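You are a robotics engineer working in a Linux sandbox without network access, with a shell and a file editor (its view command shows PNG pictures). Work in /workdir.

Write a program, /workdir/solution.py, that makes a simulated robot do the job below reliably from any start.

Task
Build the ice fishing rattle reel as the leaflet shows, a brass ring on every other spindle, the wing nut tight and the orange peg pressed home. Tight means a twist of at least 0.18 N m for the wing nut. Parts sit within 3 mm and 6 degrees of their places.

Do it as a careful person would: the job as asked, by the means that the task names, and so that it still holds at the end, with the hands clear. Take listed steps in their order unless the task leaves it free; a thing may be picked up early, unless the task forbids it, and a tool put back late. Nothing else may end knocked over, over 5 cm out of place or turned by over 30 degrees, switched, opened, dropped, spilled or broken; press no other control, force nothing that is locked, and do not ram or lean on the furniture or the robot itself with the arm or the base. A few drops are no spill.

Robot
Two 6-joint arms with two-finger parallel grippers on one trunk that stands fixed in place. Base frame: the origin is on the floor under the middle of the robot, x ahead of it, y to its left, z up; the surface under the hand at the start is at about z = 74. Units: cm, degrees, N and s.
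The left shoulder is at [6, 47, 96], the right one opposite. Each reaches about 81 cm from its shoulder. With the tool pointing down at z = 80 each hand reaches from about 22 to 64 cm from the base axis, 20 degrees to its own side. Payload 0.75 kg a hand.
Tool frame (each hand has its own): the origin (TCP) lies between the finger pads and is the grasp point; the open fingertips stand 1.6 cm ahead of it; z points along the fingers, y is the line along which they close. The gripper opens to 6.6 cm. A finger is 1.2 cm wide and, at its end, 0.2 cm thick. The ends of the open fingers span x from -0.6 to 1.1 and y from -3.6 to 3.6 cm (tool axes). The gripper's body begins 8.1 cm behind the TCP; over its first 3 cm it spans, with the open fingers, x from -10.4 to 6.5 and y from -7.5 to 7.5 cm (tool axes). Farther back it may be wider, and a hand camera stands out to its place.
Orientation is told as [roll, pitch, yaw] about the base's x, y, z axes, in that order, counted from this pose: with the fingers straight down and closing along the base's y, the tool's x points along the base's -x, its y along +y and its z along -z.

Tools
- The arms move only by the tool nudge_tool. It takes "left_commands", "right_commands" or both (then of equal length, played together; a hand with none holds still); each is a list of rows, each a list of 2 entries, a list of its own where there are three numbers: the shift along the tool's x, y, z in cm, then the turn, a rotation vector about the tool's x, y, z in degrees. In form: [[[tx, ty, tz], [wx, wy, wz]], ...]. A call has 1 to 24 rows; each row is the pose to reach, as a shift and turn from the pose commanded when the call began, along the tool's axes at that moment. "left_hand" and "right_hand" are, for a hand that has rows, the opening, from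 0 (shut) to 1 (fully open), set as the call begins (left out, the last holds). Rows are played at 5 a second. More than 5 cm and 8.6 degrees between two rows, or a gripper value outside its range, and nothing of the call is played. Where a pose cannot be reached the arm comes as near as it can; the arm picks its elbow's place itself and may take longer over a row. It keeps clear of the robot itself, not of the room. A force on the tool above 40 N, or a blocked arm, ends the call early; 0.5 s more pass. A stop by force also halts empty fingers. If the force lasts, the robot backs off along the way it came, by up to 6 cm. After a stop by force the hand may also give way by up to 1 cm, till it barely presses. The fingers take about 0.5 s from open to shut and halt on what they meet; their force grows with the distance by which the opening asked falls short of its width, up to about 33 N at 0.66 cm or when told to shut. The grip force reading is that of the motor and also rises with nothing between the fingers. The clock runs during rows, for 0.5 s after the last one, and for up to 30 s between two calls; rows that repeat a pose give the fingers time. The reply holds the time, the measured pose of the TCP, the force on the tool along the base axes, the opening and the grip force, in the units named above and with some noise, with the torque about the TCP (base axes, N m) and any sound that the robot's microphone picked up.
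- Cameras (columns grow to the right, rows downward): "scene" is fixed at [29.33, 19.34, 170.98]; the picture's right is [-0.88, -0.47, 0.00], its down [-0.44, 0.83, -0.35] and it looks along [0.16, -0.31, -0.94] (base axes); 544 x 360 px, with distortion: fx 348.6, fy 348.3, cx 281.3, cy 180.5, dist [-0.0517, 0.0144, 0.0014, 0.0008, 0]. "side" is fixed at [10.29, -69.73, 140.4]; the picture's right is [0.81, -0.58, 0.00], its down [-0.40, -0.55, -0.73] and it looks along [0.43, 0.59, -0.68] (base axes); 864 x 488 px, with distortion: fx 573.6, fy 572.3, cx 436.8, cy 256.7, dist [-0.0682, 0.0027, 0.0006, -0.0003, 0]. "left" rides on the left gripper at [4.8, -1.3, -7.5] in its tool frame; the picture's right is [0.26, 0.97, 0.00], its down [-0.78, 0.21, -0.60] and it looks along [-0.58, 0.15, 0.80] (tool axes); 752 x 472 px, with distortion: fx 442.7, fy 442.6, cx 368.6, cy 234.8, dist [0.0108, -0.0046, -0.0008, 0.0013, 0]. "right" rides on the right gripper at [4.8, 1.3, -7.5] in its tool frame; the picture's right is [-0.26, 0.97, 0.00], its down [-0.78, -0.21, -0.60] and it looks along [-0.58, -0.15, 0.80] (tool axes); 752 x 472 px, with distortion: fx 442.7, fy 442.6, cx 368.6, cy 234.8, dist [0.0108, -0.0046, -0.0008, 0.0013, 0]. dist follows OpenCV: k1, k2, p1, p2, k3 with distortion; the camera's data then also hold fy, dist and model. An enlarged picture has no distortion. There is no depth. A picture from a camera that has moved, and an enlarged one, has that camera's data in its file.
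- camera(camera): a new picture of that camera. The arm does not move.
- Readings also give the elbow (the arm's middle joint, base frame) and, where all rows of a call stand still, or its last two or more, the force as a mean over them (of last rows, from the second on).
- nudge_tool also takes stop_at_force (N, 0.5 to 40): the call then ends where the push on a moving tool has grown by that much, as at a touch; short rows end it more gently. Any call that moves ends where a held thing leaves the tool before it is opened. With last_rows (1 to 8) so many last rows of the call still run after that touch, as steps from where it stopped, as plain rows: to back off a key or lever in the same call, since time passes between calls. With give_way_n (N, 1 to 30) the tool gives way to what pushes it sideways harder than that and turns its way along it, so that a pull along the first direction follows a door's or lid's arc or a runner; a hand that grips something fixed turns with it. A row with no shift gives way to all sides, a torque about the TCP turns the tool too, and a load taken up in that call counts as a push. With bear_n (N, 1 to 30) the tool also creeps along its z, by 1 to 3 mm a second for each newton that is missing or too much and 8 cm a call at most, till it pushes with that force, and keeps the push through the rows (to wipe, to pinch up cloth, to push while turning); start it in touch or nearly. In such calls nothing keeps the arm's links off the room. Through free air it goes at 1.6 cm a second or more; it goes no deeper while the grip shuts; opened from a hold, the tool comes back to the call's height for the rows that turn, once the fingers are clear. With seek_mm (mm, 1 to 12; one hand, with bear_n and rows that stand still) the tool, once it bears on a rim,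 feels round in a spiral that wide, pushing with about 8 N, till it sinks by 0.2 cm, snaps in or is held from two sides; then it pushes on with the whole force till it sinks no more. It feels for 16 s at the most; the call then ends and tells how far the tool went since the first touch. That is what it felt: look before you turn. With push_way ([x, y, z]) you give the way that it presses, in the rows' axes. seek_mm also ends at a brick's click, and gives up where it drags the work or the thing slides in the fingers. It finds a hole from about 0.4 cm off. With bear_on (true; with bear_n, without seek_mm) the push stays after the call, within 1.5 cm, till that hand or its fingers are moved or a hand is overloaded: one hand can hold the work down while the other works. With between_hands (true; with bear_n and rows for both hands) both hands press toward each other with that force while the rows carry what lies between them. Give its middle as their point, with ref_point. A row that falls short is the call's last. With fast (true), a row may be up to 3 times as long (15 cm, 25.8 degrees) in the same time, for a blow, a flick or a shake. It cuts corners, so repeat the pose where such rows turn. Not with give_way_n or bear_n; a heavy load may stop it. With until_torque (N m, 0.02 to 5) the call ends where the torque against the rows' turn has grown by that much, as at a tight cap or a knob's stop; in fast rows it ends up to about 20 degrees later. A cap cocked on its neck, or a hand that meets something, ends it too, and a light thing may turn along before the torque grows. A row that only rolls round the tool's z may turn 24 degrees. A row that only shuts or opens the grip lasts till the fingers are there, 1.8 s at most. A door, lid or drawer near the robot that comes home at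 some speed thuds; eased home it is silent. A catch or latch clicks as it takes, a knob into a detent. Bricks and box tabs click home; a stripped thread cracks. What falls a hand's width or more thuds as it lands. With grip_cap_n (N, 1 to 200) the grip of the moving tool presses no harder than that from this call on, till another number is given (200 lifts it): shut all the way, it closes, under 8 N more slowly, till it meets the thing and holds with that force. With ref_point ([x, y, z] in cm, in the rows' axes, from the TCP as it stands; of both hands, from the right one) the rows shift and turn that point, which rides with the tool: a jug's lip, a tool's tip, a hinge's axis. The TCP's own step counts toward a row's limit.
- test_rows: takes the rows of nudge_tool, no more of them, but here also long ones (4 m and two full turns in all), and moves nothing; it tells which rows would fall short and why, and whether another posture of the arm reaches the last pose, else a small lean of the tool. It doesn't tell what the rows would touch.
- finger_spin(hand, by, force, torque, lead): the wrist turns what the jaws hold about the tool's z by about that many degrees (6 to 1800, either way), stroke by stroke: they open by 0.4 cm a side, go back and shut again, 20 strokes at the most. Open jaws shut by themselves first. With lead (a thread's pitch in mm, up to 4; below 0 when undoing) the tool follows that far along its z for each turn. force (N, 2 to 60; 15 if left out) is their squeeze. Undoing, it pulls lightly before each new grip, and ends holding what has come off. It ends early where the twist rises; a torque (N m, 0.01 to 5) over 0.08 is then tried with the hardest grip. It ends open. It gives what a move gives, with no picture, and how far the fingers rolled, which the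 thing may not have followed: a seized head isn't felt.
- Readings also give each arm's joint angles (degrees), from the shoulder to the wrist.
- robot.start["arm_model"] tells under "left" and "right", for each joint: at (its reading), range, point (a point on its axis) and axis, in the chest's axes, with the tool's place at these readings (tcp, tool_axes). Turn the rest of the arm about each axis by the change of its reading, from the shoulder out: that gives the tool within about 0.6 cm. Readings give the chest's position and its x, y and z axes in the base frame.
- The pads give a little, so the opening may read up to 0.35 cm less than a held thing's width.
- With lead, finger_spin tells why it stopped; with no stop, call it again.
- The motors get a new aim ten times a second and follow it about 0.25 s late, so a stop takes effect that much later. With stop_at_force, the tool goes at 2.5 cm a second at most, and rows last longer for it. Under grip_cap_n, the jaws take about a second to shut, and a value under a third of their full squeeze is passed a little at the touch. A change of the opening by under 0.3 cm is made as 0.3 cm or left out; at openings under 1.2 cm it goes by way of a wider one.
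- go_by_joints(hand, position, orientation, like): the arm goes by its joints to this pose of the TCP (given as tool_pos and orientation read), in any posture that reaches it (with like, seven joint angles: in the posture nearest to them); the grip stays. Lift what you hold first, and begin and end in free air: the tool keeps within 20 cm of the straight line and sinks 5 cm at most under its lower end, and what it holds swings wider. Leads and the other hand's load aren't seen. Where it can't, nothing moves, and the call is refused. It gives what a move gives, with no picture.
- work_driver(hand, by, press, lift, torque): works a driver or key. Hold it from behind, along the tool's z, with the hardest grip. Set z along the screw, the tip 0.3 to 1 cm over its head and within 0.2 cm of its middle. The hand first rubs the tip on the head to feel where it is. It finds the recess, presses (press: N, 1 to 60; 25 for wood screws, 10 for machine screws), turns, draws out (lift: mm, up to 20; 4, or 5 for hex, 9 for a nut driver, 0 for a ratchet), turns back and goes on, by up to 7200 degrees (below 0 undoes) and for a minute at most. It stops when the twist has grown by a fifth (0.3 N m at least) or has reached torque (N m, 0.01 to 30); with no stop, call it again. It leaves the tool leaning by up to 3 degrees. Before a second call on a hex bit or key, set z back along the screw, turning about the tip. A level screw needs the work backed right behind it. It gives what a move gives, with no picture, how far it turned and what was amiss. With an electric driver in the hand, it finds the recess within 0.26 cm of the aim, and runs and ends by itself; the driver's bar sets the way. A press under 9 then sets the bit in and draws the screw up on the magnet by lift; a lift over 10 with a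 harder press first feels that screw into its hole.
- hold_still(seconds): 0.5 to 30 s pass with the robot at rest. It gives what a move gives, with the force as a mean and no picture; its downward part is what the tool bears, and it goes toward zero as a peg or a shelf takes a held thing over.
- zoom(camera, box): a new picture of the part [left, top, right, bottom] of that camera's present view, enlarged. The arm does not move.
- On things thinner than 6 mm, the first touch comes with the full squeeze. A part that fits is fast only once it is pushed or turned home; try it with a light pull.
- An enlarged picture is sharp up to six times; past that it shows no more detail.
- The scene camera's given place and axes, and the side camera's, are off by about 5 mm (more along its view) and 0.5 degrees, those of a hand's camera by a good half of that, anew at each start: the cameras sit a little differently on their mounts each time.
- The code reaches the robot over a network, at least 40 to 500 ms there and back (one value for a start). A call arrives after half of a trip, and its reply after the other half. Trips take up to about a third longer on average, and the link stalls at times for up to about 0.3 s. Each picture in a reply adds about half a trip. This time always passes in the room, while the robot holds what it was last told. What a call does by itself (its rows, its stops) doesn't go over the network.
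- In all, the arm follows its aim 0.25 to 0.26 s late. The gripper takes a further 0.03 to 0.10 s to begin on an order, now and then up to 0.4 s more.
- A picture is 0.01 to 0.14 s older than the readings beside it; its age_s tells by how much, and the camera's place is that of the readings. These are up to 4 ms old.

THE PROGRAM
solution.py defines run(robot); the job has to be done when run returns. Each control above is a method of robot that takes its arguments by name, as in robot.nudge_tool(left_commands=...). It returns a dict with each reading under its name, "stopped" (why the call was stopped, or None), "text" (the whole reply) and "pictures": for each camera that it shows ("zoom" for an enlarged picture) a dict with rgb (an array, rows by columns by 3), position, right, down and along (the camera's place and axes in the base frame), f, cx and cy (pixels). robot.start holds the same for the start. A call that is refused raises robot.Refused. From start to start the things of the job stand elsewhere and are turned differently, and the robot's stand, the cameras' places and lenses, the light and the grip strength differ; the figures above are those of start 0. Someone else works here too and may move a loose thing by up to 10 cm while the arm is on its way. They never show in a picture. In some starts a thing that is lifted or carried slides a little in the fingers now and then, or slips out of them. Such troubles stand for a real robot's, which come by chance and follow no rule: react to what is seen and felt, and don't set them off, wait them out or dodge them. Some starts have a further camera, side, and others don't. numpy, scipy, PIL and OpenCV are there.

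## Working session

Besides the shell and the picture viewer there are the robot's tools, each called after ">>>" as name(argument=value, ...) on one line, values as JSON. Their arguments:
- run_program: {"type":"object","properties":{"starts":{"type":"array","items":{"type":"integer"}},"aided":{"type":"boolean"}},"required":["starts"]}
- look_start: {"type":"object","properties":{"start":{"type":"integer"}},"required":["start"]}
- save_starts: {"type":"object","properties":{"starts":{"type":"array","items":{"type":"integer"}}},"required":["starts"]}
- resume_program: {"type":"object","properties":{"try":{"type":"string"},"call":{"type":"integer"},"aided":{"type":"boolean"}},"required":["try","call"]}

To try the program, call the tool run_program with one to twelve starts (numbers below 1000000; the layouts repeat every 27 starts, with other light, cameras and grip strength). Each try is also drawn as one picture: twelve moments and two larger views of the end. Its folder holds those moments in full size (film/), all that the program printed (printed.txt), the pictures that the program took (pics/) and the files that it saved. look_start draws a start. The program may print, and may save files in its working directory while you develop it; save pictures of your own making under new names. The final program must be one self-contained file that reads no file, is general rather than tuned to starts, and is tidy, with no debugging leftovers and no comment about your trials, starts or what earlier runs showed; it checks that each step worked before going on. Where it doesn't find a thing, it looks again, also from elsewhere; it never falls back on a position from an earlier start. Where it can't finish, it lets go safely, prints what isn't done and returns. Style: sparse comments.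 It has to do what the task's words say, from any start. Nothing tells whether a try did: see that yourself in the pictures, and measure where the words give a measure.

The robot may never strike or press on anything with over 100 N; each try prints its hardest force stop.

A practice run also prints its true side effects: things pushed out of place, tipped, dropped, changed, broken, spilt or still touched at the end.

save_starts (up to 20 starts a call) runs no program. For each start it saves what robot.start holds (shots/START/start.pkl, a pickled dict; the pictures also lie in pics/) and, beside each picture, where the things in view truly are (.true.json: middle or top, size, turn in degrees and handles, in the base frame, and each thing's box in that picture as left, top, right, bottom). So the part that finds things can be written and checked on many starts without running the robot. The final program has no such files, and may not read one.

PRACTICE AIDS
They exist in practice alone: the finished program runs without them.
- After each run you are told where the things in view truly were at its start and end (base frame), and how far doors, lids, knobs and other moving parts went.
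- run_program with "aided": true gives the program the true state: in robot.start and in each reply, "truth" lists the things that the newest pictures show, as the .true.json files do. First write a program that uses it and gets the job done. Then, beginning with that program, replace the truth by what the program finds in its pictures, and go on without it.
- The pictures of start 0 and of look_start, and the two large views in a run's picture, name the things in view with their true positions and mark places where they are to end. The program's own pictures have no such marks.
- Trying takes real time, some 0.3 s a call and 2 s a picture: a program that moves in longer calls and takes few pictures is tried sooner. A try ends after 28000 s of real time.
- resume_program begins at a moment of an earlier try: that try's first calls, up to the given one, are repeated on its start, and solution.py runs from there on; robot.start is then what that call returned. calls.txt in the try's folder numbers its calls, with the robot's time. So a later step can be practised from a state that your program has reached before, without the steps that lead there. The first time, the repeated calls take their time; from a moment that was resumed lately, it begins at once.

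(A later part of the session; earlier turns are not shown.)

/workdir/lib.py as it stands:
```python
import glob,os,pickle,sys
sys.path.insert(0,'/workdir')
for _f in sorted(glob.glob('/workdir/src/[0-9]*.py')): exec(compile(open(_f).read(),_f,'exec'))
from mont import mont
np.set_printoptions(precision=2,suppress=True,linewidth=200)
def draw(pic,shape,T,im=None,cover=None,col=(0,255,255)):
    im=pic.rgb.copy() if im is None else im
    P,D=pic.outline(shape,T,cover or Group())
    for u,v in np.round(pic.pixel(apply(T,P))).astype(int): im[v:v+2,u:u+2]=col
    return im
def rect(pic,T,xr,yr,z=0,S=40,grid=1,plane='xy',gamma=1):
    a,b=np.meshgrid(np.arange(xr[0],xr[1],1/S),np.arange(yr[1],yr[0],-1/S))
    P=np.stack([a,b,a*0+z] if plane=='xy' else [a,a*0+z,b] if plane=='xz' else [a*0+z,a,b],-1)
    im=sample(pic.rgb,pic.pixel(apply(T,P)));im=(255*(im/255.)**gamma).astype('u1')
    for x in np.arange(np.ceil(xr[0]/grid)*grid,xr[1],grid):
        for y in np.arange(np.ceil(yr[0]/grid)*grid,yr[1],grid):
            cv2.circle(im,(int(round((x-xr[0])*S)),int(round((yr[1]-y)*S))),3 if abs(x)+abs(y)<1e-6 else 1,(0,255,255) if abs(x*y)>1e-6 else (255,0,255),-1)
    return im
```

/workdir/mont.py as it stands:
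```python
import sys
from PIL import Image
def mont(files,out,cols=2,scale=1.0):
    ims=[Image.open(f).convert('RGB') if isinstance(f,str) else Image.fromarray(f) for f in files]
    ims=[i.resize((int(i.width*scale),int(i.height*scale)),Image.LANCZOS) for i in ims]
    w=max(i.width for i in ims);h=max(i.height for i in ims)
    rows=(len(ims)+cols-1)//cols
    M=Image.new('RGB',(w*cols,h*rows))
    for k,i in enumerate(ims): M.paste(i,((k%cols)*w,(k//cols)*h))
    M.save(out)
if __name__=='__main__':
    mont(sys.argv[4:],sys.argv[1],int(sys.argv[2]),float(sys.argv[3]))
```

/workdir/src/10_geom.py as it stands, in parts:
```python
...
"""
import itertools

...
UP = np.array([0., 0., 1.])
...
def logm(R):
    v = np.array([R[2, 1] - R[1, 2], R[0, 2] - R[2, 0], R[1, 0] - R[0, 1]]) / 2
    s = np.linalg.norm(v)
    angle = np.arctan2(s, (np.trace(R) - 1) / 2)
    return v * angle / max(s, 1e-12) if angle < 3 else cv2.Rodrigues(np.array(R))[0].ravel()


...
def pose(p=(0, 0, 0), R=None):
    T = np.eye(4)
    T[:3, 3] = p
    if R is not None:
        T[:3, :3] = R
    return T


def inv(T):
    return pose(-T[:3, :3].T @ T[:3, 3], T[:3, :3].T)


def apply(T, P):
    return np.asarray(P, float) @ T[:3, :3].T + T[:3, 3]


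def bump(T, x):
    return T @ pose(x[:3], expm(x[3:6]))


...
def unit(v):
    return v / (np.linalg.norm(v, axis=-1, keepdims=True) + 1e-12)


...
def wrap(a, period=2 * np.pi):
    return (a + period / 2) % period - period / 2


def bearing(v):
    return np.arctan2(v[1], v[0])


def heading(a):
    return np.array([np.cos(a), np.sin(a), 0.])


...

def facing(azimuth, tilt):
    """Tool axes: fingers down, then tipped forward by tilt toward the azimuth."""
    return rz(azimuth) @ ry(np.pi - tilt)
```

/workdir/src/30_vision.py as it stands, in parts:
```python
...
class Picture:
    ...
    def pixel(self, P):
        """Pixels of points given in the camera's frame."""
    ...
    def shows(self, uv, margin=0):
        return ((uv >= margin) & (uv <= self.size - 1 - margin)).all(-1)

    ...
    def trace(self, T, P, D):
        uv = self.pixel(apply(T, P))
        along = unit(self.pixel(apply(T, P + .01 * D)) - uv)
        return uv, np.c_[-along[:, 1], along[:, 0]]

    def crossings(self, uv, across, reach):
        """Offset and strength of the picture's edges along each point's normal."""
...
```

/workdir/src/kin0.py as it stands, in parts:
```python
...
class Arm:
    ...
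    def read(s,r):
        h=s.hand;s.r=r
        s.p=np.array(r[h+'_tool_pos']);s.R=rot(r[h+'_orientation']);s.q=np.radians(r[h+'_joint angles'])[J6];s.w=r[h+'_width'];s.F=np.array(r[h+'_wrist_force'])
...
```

View /workdir/v/a.png

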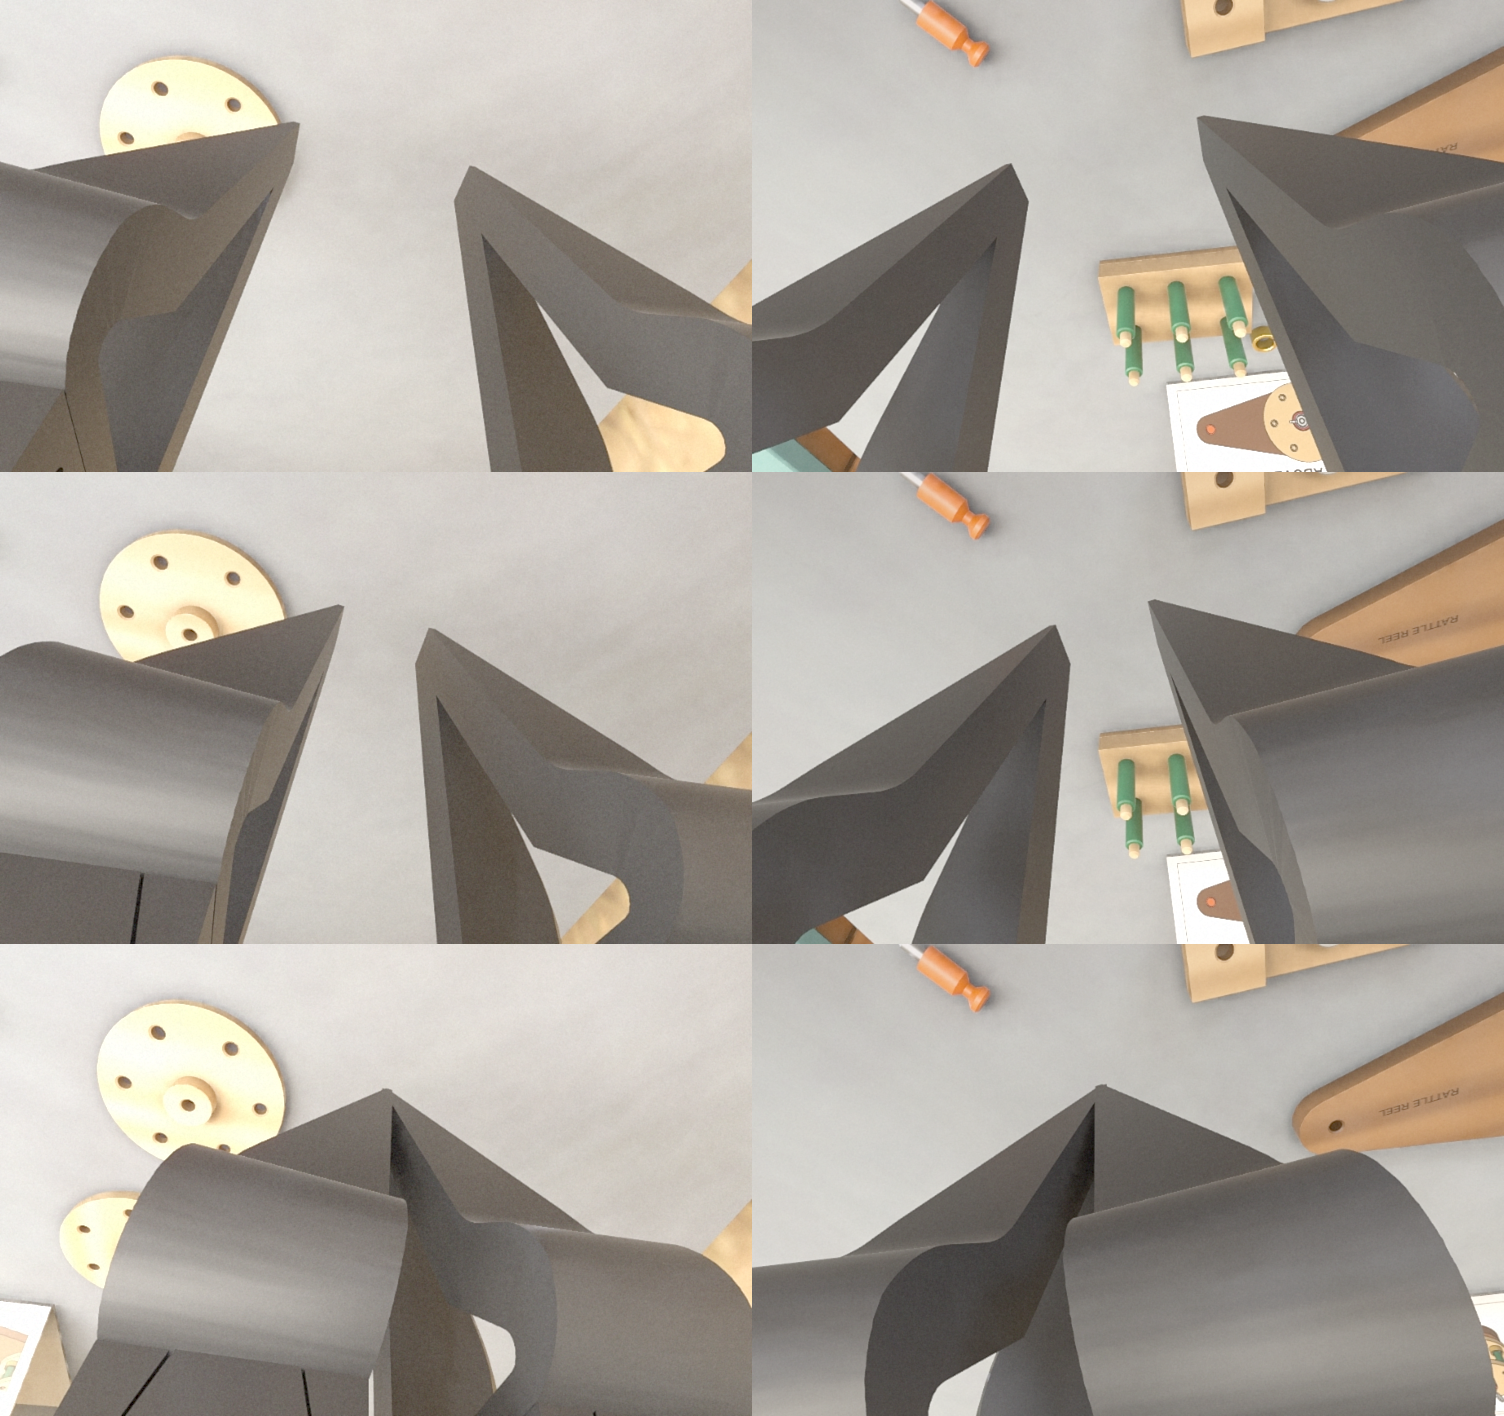

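```bash
cd /workdir && cat > m6.py <<'E'
from lib import *
from scipy.optimize import least_squares
from scipy.spatial.transform import Rotation as Rot
def nominal(h):
    s=1 if h=='right' else -1
    Rc=np.array([[-.26*s,.97,0],[-.78,-.21*s,-.6],[-.58,-.15*s,.8]]).T
    return pose([4.8,1.3*s,-7.5],Rot.from_matrix(Rc).as_matrix())
G=[]
for n in (0,27,28,29,30,31):
    o=pickle.load(open(f'runs/010_start{n}/fingers.pkl','rb'))
    for h in('left','right'): G.append((h,[(Picture(s['pic']),s['o']*6.6) for s in o if s['hand']==h and s['o']>0]))
names='a0 a1 y0 zt b0 b1 y1 c1 y2 th'.split()
g=np.array([-.25,.8,0,1.6,-1.3,2.,.3,2.,1.6,.15])
t=np.linspace(.04,.96,14)[:,None]
def segs(g,w,h):
    a0,a1,y0,zt,b0,b1,y1,c1,y2,th=g;P=[];D=[]
    for s in(1,-1):
        p=lambda x,y,z:np.array([x,s*(y+w/2),z])
        near=(s==1)==(h=='right')
        L=[(p(a0,y0,zt),p(a1,y0,zt)),(p(a0,y0,zt),p(b0,y1,-2)),(p(a1,y0+th,zt),p(c1,y2,-2))]
        for k,(a,b) in enumerate(L):
            tt=t*(.6 if k==2 else 1);P.append(a+tt*(b-a));D.append(0*t+unit(b-a))
    return np.vstack(P),np.vstack(D)
m=np.zeros((len(G),6));sig=np.r_[[.2]*3,[.3*DEG]*3]
for it,gate in enumerate([25,18,12,8,5,3,2,2]):
    obs=[]
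    for i,(h,L) in enumerate(G):
        T=inv(bump(nominal(h),m[i]))
        for p,w in L:
            uv,ac=p.trace(T,*segs(g,w,h));wh,st=p.crossings(uv,ac,int(gate)+2);b=st.argmax(1);r=np.arange(len(b))
            obs.append((i,h,p,w,uv+ac*wh[r,b][:,None],ac,(st[r,b]>8)*p.shows(uv,5)))
    def f(x):
        g_=x[:10];m_=x[10:].reshape(-1,6)
        R=[((p.pixel(apply(inv(bump(nominal(h),m_[i])),segs(g_,w,h)[0]))-q)*ac).sum(1)*ok for i,h,p,w,q,ac,ok in obs]
        R=np.concatenate(R);R=R/np.sqrt(1+np.abs(R)/max(.5,gate/5))
        return np.r_[R,(m_/sig).ravel(),(g_-g)*.3]
    r=least_squares(f,np.r_[g,m.ravel()],max_nfev=4);g=r.x[:10];m=r.x[10:].reshape(-1,6)
    print(gate,g,np.std(r.fun))
print(np.c_[m[:,:3],m[:,3:]/DEG])
ims=[]
for i in(2,3):
  h,L=G[i]
  for p,w in L[::2]:
    im=(255*(p.rgb/255.)**.6).astype('u1')
    for u,v in np.round(p.pixel(apply(inv(bump(nominal(h),m[i])),segs(g,w,h)[0]))).astype(int): im[v:v+2,u:u+2]=(255,0,0)
    ims.append(im)
mont(ims,'v/a.png',2)
E
time python m6.py
```

```text
25 [-0.16  0.83  0.02  1.46 -1.38  2.    0.36  1.48  2.22  0.26] 1.550596155629791
18 [-0.17  0.82  0.01  1.55 -1.44  2.    0.37  1.58  1.58  0.19] 0.5361095241023462
12 [-0.18  0.81  0.01  1.54 -1.43  2.    0.37  1.55  1.73  0.21] 0.44559622079238576
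8 [-0.18  0.81  0.01  1.54 -1.43  2.    0.37  1.54  1.74  0.21] 0.3894631779315824
5 [-0.18  0.81  0.01  1.54 -1.43  2.    0.37  1.54  1.74  0.21] 0.3430522683994094
3 [-0.18  0.81  0.01  1.54 -1.43  2.    0.36  1.54  1.74  0.21] 0.3032402727358975
2 [-0.18  0.82  0.01  1.54 -1.42  2.    0.36  1.54  1.74  0.2 ] 0.2852793177541722
2 [-0.18  0.82  0.01  1.54 -1.42  2.    0.36  1.54  1.74  0.2 ] 0.28395994323515417
[[ 0.18 -0.02  0.    0.08  0.36  0.05]
 [ 0.05  0.06 -0.37 -0.06 -0.08  0.15]
 [-0.15 -0.01 -0.33  0.03 -0.07  0.09]
 [ 0.18 -0.11  0.51 -0.04 -0.01 -0.32]
 [ 0.1  -0.04 -0.15 -0.11  0.11  0.23]
 [ 0.16 -0.03  0.76 -0.12 -0.16 -0.14]
 [ 0.19 -0.21 -0.24 -0.04  0.35  0.1 ]
 [ 0.01 -0.03  0.12 -0.02  0.18 -0.09]
 [-0.07  0.14 -0.2  -0.01  0.05  0.12]
 [-0.16  0.32  0.6  -0.2  -0.09 -0.16]
 [-0.03 -0.2  -0.66  0.   -0.01  0.21]
 [-0.46  0.22  0.02  0.04 -0.1  -0.21]]
real	0m21.634s
user	0m24.181s
sys	0m0.254s
```

View /workdir/v/a.png

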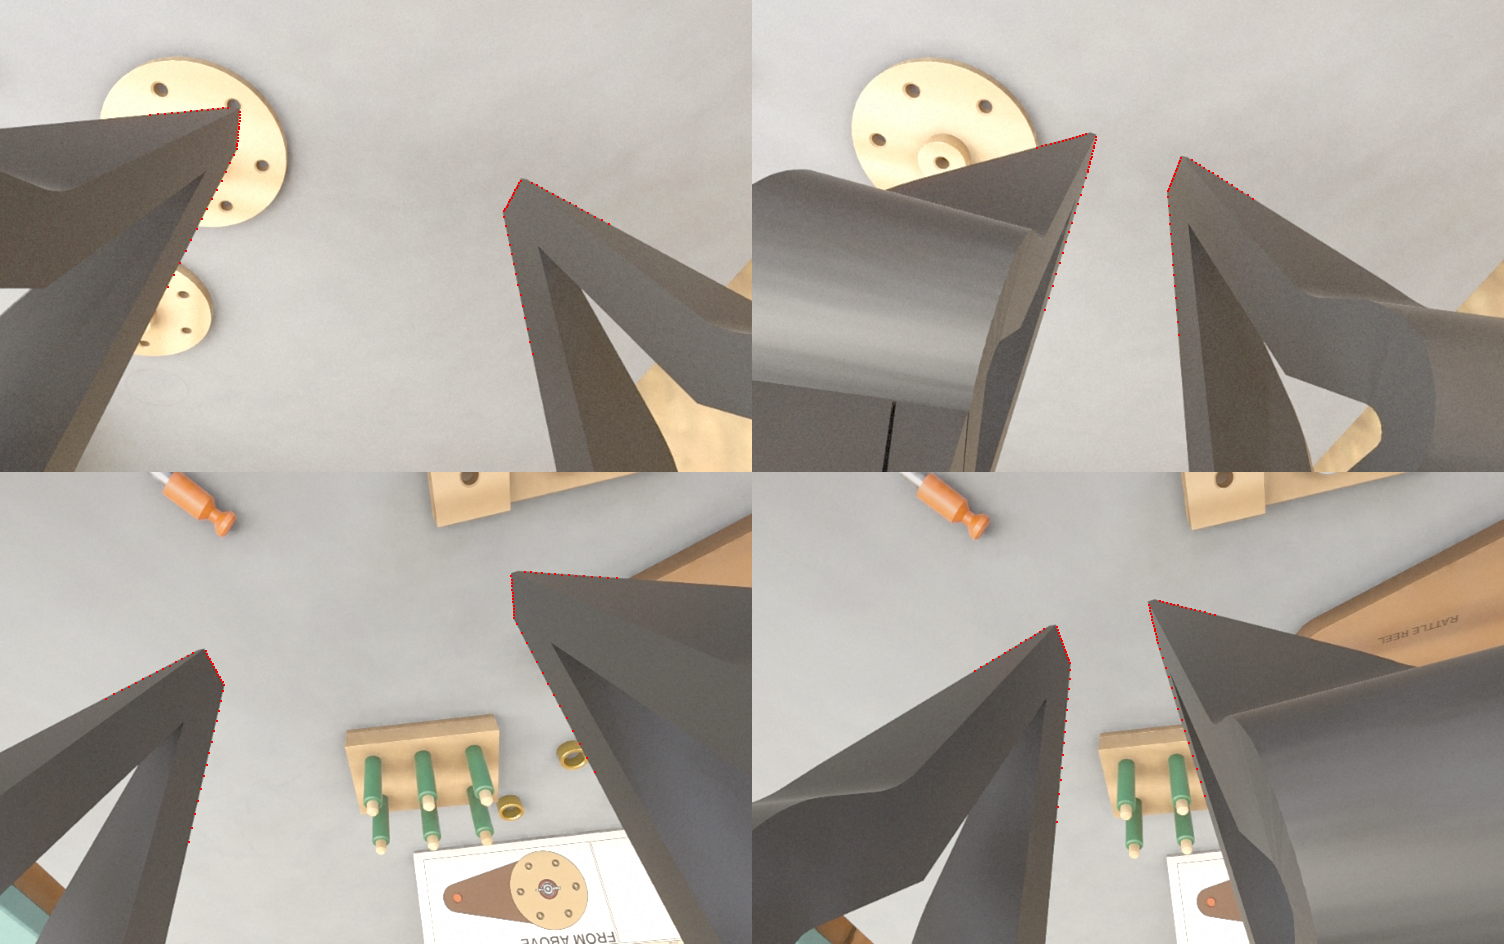

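```bash
cd /workdir && cat > m7.py <<'E'
from lib import *
from scipy.spatial.transform import Rotation as Rot
def nominal(h):
    s=1 if h=='right' else -1
    Rc=np.array([[-.26*s,.97,0],[-.78,-.21*s,-.6],[-.58,-.15*s,.8]]).T
    return pose([4.8,1.3*s,-7.5],Rot.from_matrix(Rc).as_matrix())
o=pickle.load(open('runs/010_start27/fingers.pkl','rb'))
X=bump(nominal('left'),np.r_[-.15,-.01,-.33,np.array([.03,-.07,.09])*DEG])
ims=[]
for k,w in((2,.6),(4,.3)):
    p=Picture(o[k]['pic']);S=np.eye(4);S[1,2]=-.1;S[1,3]=w*3.3+.16
    ims.append(rect(p,inv(X)@S,(-4,5),(-8,3),0,50,1,'xz',.5))
mont(ims,'v/a.png',2)
s=pickle.load(open('shots/0/start.pkl','rb'))
o=pickle.load(open('runs/007_start0/shots.pkl','rb'))
print([x['name'] for x in o])
E
time python m7.py; ls runs/00[3-8]*/*.pkl
```

```text
['peg', 'peg', 'collar', 'washer', 'spindle', 'ring', 'axle', 'axle', 'nut', 'hole', 'sleeve', 'spacer', 'disc', 'hub', 'nut']
runs/006_start0/log.pkl
runs/007_start0/shots.pkl
runs/008_start0/grip.pkl
runs/008_start0/log.pkl
runs/008_start0/shots.pkl
real	0m0.844s
user	0m0.849s
sys	0m0.139s
```

View /workdir/v/a.png

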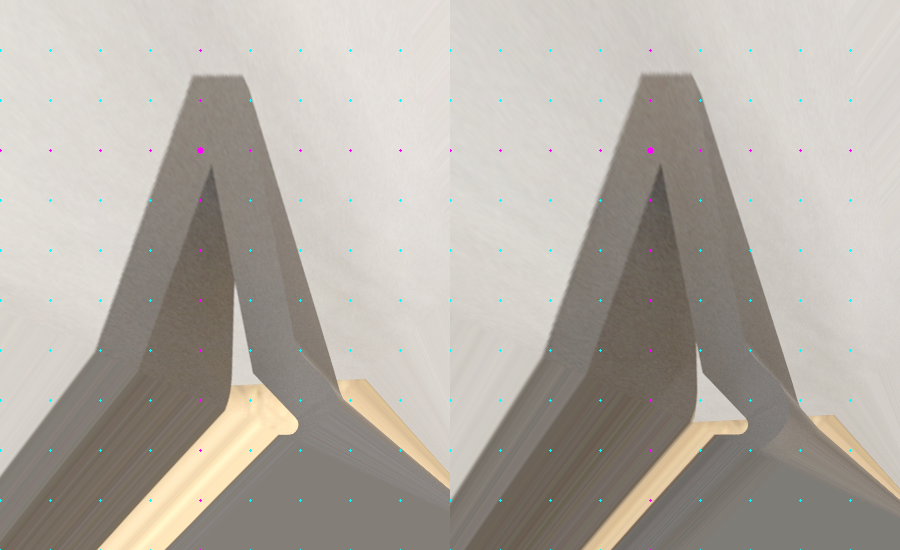

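```bash
cd /workdir && cat > m7.py <<'E'
from lib import *
o=pickle.load(open('runs/007_start0/shots.pkl','rb'))
mont([o[i]['zoom']['rgb'] for i in (0,1,8,14,6,9)],'v/a.png',2)
for i in (0,1,8,14,6,7,9): print(i,o[i]['P'],o[i]['p'],o[i]['zoom']['f'],o[i]['zoom']['along'])
E
time python m7.py; cat m1.py | head -60
```

```text
0 [34.3, -40, 75] [ 31.57 -40.14  86.29] 1327.9 [ 0.6 -0.  -0.8]
1 [34.3, -40, 75] [ 29.55 -36.67  83.84] 1327.5 [ 0.64 -0.53 -0.56]
8 [36.1, -6.3, 75] [ 32.53 -10.76  82.86] 1549.8 [ 0.64  0.6  -0.48]
14 [36.1, -6.3, 75] [35.48 -2.64 84.55] 1548.8 [ 0.45 -0.43 -0.78]
6 [46.6, -3.8, 86.5] [42.33 -8.06 92.81] 1772.1 [ 0.75  0.58 -0.32]
7 [46.6, -3.8, 86.5] [44.73 -5.38 93.76] 1771.3 [ 0.55  0.36 -0.76]
9 [48.7, -18.9, 76] [ 45.72 -20.57  85.06] 1549.8 [ 0.68  0.27 -0.68]
import sys,pickle;sys.path.insert(0,'src')
from vis0 import *
from mont import mont
np.set_printoptions(precision=3,suppress=True,linewidth=200)
o=pickle.load(open('runs/007_start0/shots.pkl','rb'))
def tube(R,r,h,co,ci): return Lathe([(R-co,0),(R,co),(R,h-co),(R-co,h)],[(r+ci,0),(r,ci),(r,h-ci),(r+ci,h)])
def disc(t,H,Rh,r,ci,rad,rh,ch,co): return Lathe([(6,0),(6,t),(Rh,t+.001),(Rh,H-co),(Rh-co,H)],[(r+ci,0),(r,ci),(r,H-ci),(r+ci,H)],(rad,[(rh+ch,0),(rh,ch),(rh,t-ch),(rh+ch,t)]))
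def spin(L,c,rt,lt,ct): return Lathe([(.7-c,0),(.7,c),(.7,L-c),(.7-c,L),(rt,L+.001),(rt,L+lt-ct),(rt-ct,L+lt)])
jobs=[([2],(36.2,-19.3,76),0,lambda d:tube(1.1,*d),[.44,.5,.04,.08]),
([3],(36.2,-14.8,76),0,lambda d:tube(1.4,*d),[.44,.4,.03,.08]),
([5],(59.5,-18.3,74),0,lambda d:tube(1.15,*d),[.85,1.2,.05,.08]),
([10],(33.1,9.2,74),0,lambda d:tube(1.3,*d),[.44,3.15,.05,.1]),
([11],(42.9,7.4,74),0,lambda d:tube(1.1,*d),[.44,1.2,.05,.1]),
([12,13],(46.1,21.3,74),-91,lambda d:disc(*d),[1,2.4,1.4,.44,.1,4.3,.45,.12,.05]),
([4],(55.1,-34.4,76.2),0,lambda d:spin(*d),[4.55,.1,.4,.95,.15]),
]
ims=[]
for idx,P,yaw,mk,d0 in jobs:
    pics=[Pic(o[i]['zoom']) for i in idx];W=pose(P,expm([0,0,np.radians(yaw)]))
    T0=[coarse(p,mk(d0),inv(p.T)@W) for p in pics];n=len(pics)
    x,_,_=fit(lambda x:[(p,mk(d0),bump(T,x[6*k:])) for k,(p,T) in enumerate(zip(pics,T0))],np.zeros(6*n),[1,1,1,.05,.05,.05]*n)
    T0=[bump(T,x[6*k:]) for k,T in enumerate(T0)]
    x,sd,q=fit(lambda x:[(p,mk(x[6*n:]),bump(T,x[6*k:])) for k,(p,T) in enumerate(zip(pics,T0))],np.r_[np.zeros(6*n),d0],[1,1,1,.05,.05,.05]*n+[.05]*len(d0),gates=(4,3,2,2,1.5,1,1,1))
    print(o[idx[0]]['name'],x[6*n:],round(q,2))
    for k,(p,T) in enumerate(zip(pics,T0)):
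        T=bump(T,x[6*k:]);C=W@inv(T);print('   cam err',C[:3,3]-p.T[:3,3],np.degrees(logm(C[:3,:3]@p.T[:3,:3].T)))
        im=draw(p,mk(x[6*n:]),T);u,v=p.px(apply(T,[0,0,1])).astype(int);u=np.clip(u,230,p.w-230);ims.append(im[:,u-230:u+230])
mont(ims,'v/a.png',4)
real	0m1.771s
user	0m1.821s
sys	0m0.102s
```

View /workdir/v/a.png

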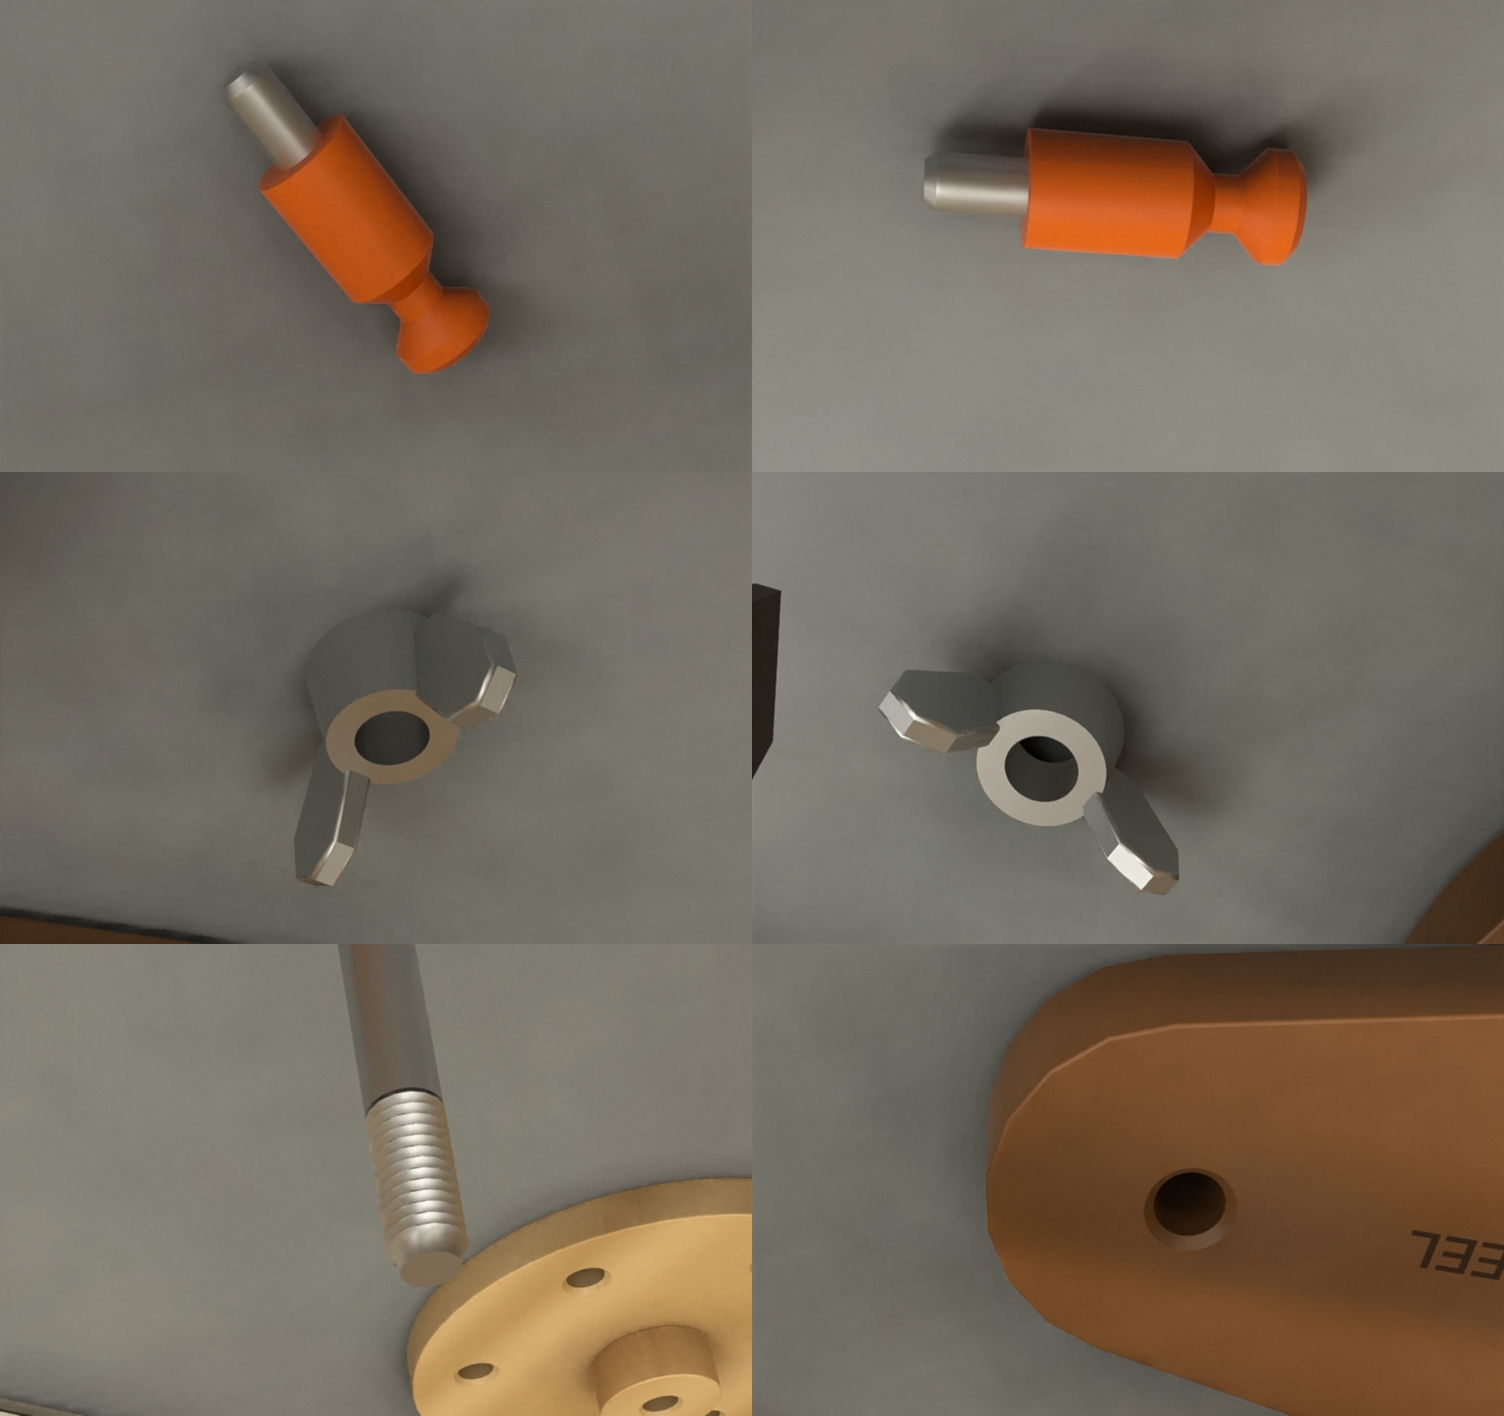

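```bash
cd /workdir && cat > m7.py <<'E'
from lib import *
for r in ('007','008'):
  o=pickle.load(open(f'runs/{r}_start0/shots.pkl','rb'))
  for s in o[:15]:
    p=Picture(s['pic'] if 'pic' in s else s['zoom']);X=inv(pose(s['p'],s['R']))@p.T
    print(s['hand'],X[:3,3],logm(X[:3,:3])/DEG)
s=pickle.load(open('shots/0/start.pkl','rb'))
print(s.keys()); print(s['arm_model']['right']); print({k:v for k,v in s['pictures']['scene'].items() if k!='rgb'})
print({k:v for k,v in o[0]['zoom'].items() if k!='rgb'})
import json
print(json.load(open('shots/0/pics/000_scene.true.json'))['things'][:3])
E
time python m7.py
```

```text
right [ 4.87  1.38 -7.44] [-25.66 -33.36 100.76]
right [ 4.89  1.32 -7.48] [-25.7  -33.33 100.69]
right [ 4.81  1.38 -7.43] [-25.67 -33.28 100.75]
right [ 4.83  1.37 -7.45] [-25.73 -33.29 100.7 ]
right [ 4.88  1.37 -7.45] [-25.77 -33.25 100.75]
right [ 4.83  1.4  -7.45] [-25.68 -33.3  100.75]
right [ 4.84  1.39 -7.41] [-25.73 -33.33 100.72]
right [ 4.79  1.38 -7.43] [-25.63 -33.35 100.78]
right [ 4.8   1.37 -7.41] [-25.65 -33.39 100.78]
right [ 4.8   1.37 -7.41] [-25.69 -33.36 100.69]
left [ 4.85 -1.36 -7.27] [-31.13 -23.88  72.37]
left [ 4.85 -1.35 -7.31] [-31.19 -23.95  72.33]
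left [ 4.81 -1.32 -7.3 ] [-31.16 -23.92  72.38]
left [ 4.87 -1.35 -7.31] [-31.15 -23.9   72.38]
left [ 4.79 -1.32 -7.29] [-31.12 -23.95  72.33]Traceback (most recent call last):
  File "/workdir/m7.py", line 6, in <module>
    print(s['hand'],X[:3,3],logm(X[:3,:3])/DEG)
          ~^^^^^^^^
KeyError: 'hand'

real	0m0.783s
user	0m0.562s
sys	0m0.158s
```

```bash
cd /workdir && python - <<'E'
import re
s=open('src/10_geom.py').read()
s=s.replace('''def facing(azimuth, tilt):''','''def spaced(a, b, step):
    return np.linspace(a, b, int(np.ceil(np.linalg.norm(np.subtract(b, a)) / step)) + 1)


def facing(azimuth, tilt):''')
s=s.rstrip()+'\n\n\n'
open('src/10_geom.py','w').write(s)
E
cat > src/20_models.py <<'E'
# ---------------------------------------------------------------- shapes

class Lathe:
    """A turned solid about z: outer and inner profile as (radius, height), and six holes on a circle."""

    def __init__(self, outer, inner=None, holes=None):
        self.outer = np.array(outer, float)
        self.inner = None if inner is None else np.array(inner, float)
        self.holes = None if holes is None else np.array(holes, float)
        self.radius, self.low, self.high = self.outer[:, 0].max(), self.outer[0, 1], self.outer[-1, 1]
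        circles = [(0, 0, r, z) for r, z in list(outer) + list(inner or [])]
        circles += [(x, y, r, z) for x, y, _ in HOLES for r, z in holes or []]
        P, D = [], []
        for x, y, r, z in circles:
            a = np.linspace(0, 2 * np.pi, int(18 + 26 * r), endpoint=False)
            P.append(np.c_[x + r * np.cos(a), y + r * np.sin(a), z + 0 * a])
            D.append(np.c_[-np.sin(a), np.cos(a), 0 * a])
        self.creases = np.vstack(P), np.vstack(D)
        profile = np.vstack([spaced(a, b, .6)[1:] for a, b in zip(self.outer[:-1], self.outer[1:])] + [outer[0]])
        self.skin = np.array([r * heading(a) + z * UP for r, z in profile for a in spaced(0, 2 * np.pi, .55 / r)[1:]])

    def inside(self, P, e=.012):
        z, r = P[..., 2], np.hypot(P[..., 0], P[..., 1])
        rs, zs = self.outer.T
        m = (z > self.low + e) & (z < self.high - e)
        m &= r < np.minimum(np.interp(z + e, zs, rs), np.interp(z - e, zs, rs)) - e
        if self.inner is not None:
            m &= r > np.interp(z, self.inner[:, 1], self.inner[:, 0]) + e
        if self.holes is not None:
            a = wrap(np.arctan2(P[..., 1], P[..., 0]), np.pi / 3)
            m &= np.hypot(r * np.cos(a) - CAGE, r * np.sin(a)) > np.interp(z, self.holes[:, 1], self.holes[:, 0]) + e
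        return m

    def hides(self, P, eye):
        d = eye - P + 1e-9
        a, b = (d[:, :2] ** 2).sum(1), (P[:, :2] * d[:, :2]).sum(1)
        root = np.sqrt(np.maximum(b * b - a * ((P[:, :2] ** 2).sum(1) - self.radius ** 2), 0))
        u, v = (self.low - P[:, 2]) / d[:, 2], (self.high - P[:, 2]) / d[:, 2]
        t0 = np.maximum(np.maximum((-b - root) / a, np.minimum(u, v)), 0)
        t1 = np.minimum(np.minimum((-b + root) / a, np.maximum(u, v)), 1)
        hit = t1 > t0
        if hit.any():
            t = t0[hit, None] + (t1 - t0)[hit, None] * RAY_STEPS
            hit[hit] = self.inside(P[hit, None] + d[hit, None] * t[..., None]).any(1)
        return hit

    def edges(self, eye):
        P, D = [self.creases[0]], [self.creases[1]]
        for (r0, z0), (r1, z1) in zip(self.outer[:-1], self.outer[1:]):
            c = (r0 + (r1 - r0) * (eye[2] - z0) / (z1 - z0)) / (np.hypot(eye[0], eye[1]) + 1e-9)
            if z1 - z0 < .19 or abs(c) >= 1:
                continue
            t = np.linspace(.1, .9, int(2 + 6 * (z1 - z0)))[:, None]
            for side in (1, -1):
                h = heading(bearing(eye) + side * np.arccos(c))
                a, b = r0 * h + z0 * UP, r1 * h + z1 * UP
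                P.append(a + t * (b - a))
                D.append(0 * t + unit(b - a))
        return np.vstack(P), np.vstack(D)


class Block:
    """The convex hull of some corners."""

    def __init__(self, corners, density=3.):
        self.corners = np.array(corners, float)
        hull = ConvexHull(self.corners)
        self.planes = np.unique(hull.equations.round(6), axis=0)
        P, D, N = [], [], []
        for i, (face, others) in enumerate(zip(hull.simplices, hull.neighbors)):
            for k, j in enumerate(others):
                normals = hull.equations[[i, j], :3]
                if j > i and normals[0] @ normals[1] < .9995:
                    a, b = self.corners[np.delete(face, k)]
                    n = int(np.ceil(np.linalg.norm(b - a) * density))
                    P += [a + (b - a) * (m + .5) / n for m in range(n)]
                    D += [unit(b - a)] * n
                    N += [normals] * n
        self.points, self.ways, self.normals = np.array(P), np.array(D), np.array(N)
        self.sharp = (self.normals[:, 0] * self.normals[:, 1]).sum(1) < .8
        low, high = self.corners.min(0), self.corners.max(0)
        top = np.array(list(itertools.product(spaced(low[0], high[0], .8), spaced(low[1], high[1], .8), high[2:])))
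        self.skin = np.vstack([self.points[::max(1, int(density / 1.5))], top[self.distance(top) < .01]])

    def distance(self, P):
        return (P @ self.planes[:, :3].T + self.planes[:, 3]).max(-1)

    def hides(self, P, eye):
        depth = P @ self.planes[:, :3].T + self.planes[:, 3] + .012
        rate = (eye - P) @ self.planes[:, :3].T + 1e-12
        t = -depth / rate
        return np.where(rate < 0, t, 0).max(1).clip(0) < np.where(rate > 0, t, 1).min(1).clip(max=1)

    def edges(self, eye):
        front = np.einsum('ijk,ik->ij', self.normals, eye - self.points) > 0
        use = (front[:, 0] != front[:, 1]) | (self.sharp & front[:, 0])
        return self.points[use], self.ways[use]


class Pit:
    """The mouth of a blind hole: it shows an edge and hides nothing."""
    skin = np.zeros((0, 3))

    def __init__(self, circles):
        self.creases = Lathe(circles).creases

    def hides(self, P, eye):
        return np.zeros(len(P), bool)

    def edges(self, eye):
        return self.creases


class Group:
    """Several shapes, each at its pose."""

    def __init__(self, *members):
        self.members = [m if isinstance(m, tuple) else (m, np.eye(4)) for m in members]

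    @functools.cached_property
    def skin(self):
        return np.vstack([apply(T, shape.skin) for shape, T in self.members])

    def distance(self, P):
        return np.min([shape.distance(apply(inv(T), P)) for shape, T in self.members], axis=0)

    def hides(self, P, eye):
        hidden = np.zeros(len(P), bool)
        for shape, T in self.members:
            back = inv(T)
            hidden |= shape.hides(apply(back, P), apply(back, eye))
        return hidden

    def edges(self, eye):
        found = [(shape.edges(apply(inv(T), eye)), T) for shape, T in self.members]
        return np.vstack([apply(T, e[0]) for e, T in found]), np.vstack([e[1] @ T[:3, :3].T for e, T in found])


def box(xs, ys, zs):
    return Block(list(itertools.product(xs, ys, zs)))


def bore(r, h, c):
    return [(r + c, 0), (r, c), (r, h - c), (r + c, h)]


def tube(outer, inner, h, c_outer, c_inner):
    return Lathe(bore(outer, h, c_outer, -1), bore(inner, h, c_inner))


RAY_STEPS = np.r_[np.geomspace(.005, .1, 7), np.linspace(.16, .98, 13)]
CAGE = 4.4
HOLES = [CAGE * heading(k * np.pi / 3) for k in range(6)]


E
python - <<'E'
s=open('/workdir/src/20_models.py').read()
s=s.replace('''def bore(r, h, c):
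    return [(r + c, 0), (r, c), (r, h - c), (r + c, h)]''','''def bore(r, h, c, way=1):
    return [(r + way * c, 0), (r, c), (r, h - c), (r + way * c, h)]''')
open('/workdir/src/20_models.py','w').write(s)
s=open('/workdir/src/10_geom.py').read()
s=s.replace('import itertools','import functools\nimport itertools')
open('/workdir/src/10_geom.py','w').write(s)
E
cat > m7.py <<'E'
from lib import *
o=pickle.load(open('runs/008_start0/grip.pkl','rb'))
print(type(o),len(o)); 
print([ {k:(v if not isinstance(v,dict) else '..') for k,v in s.items()} if isinstance(s,dict) else type(s) for s in o][:3])
E
python m7.py; ls runs/008_start0/pics | head -30
```

```text
<class 'list'> 4
[{'p': array([ 45.08, -22.06, 104.7 ]), 'R': array([[ 0.19, -0.27,  0.94],
       [-0.52,  0.79,  0.33],
       [-0.83, -0.56,  0.01]]), 'w': 2.16, 'zoom': '..'}, {'p': array([ 45.06, -22.1 , 104.61]), 'R': array([[ 0.19, -0.27,  0.95],
       [-0.53,  0.79,  0.33],
       [-0.83, -0.56,  0.  ]]), 'w': 6.61, 'zoom': '..'}, {'p': array([ 44.99, -22.01, 104.68]), 'R': array([[-0.27, -0.19,  0.94],
       [ 0.79,  0.52,  0.33],
       [-0.56,  0.83,  0.01]]), 'w': 2.13, 'zoom': '..'}]
000_left.json
000_left.png
000_right.json
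000_right.png
000_scene.json
000_scene.png
000_side.json
000_side.png
006_zoom.json
006_zoom.png
010_zoom.json
010_zoom.png
013_zoom.json
013_zoom.png
017_zoom.json
017_zoom.png
021_zoom.json
021_zoom.png
025_zoom.json
025_zoom.png
029_zoom.json
029_zoom.png
032_zoom.json
032_zoom.png
036_zoom.json
036_zoom.png
040_zoom.json
040_zoom.png
043_zoom.json
043_zoom.png
```

```bash
cd /workdir && cat > m7.py <<'E'
from lib import *
o=pickle.load(open('runs/008_start0/grip.pkl','rb'))
ims=[]
for s in o:
    p=Picture(s['zoom']);X=inv(p.T)@pose(s['p'],s['R'])
    e=inv(X)[:3,3];print(e)
    ims.append(rect(p,X,(-14,10),(-24,4),0,24,2,'xz' if abs(e[1])>abs(e[0]) else 'yz',.5))
mont([ims[0],ims[2],ims[3]],'v/a.png',3)
E
python m7.py
```

```text
[-79.71  -0.08  -0.79]
[-79.8   -0.25  -0.99]
[-0.16 79.69 -0.37]
[  0.51 -79.85  -0.89]
```

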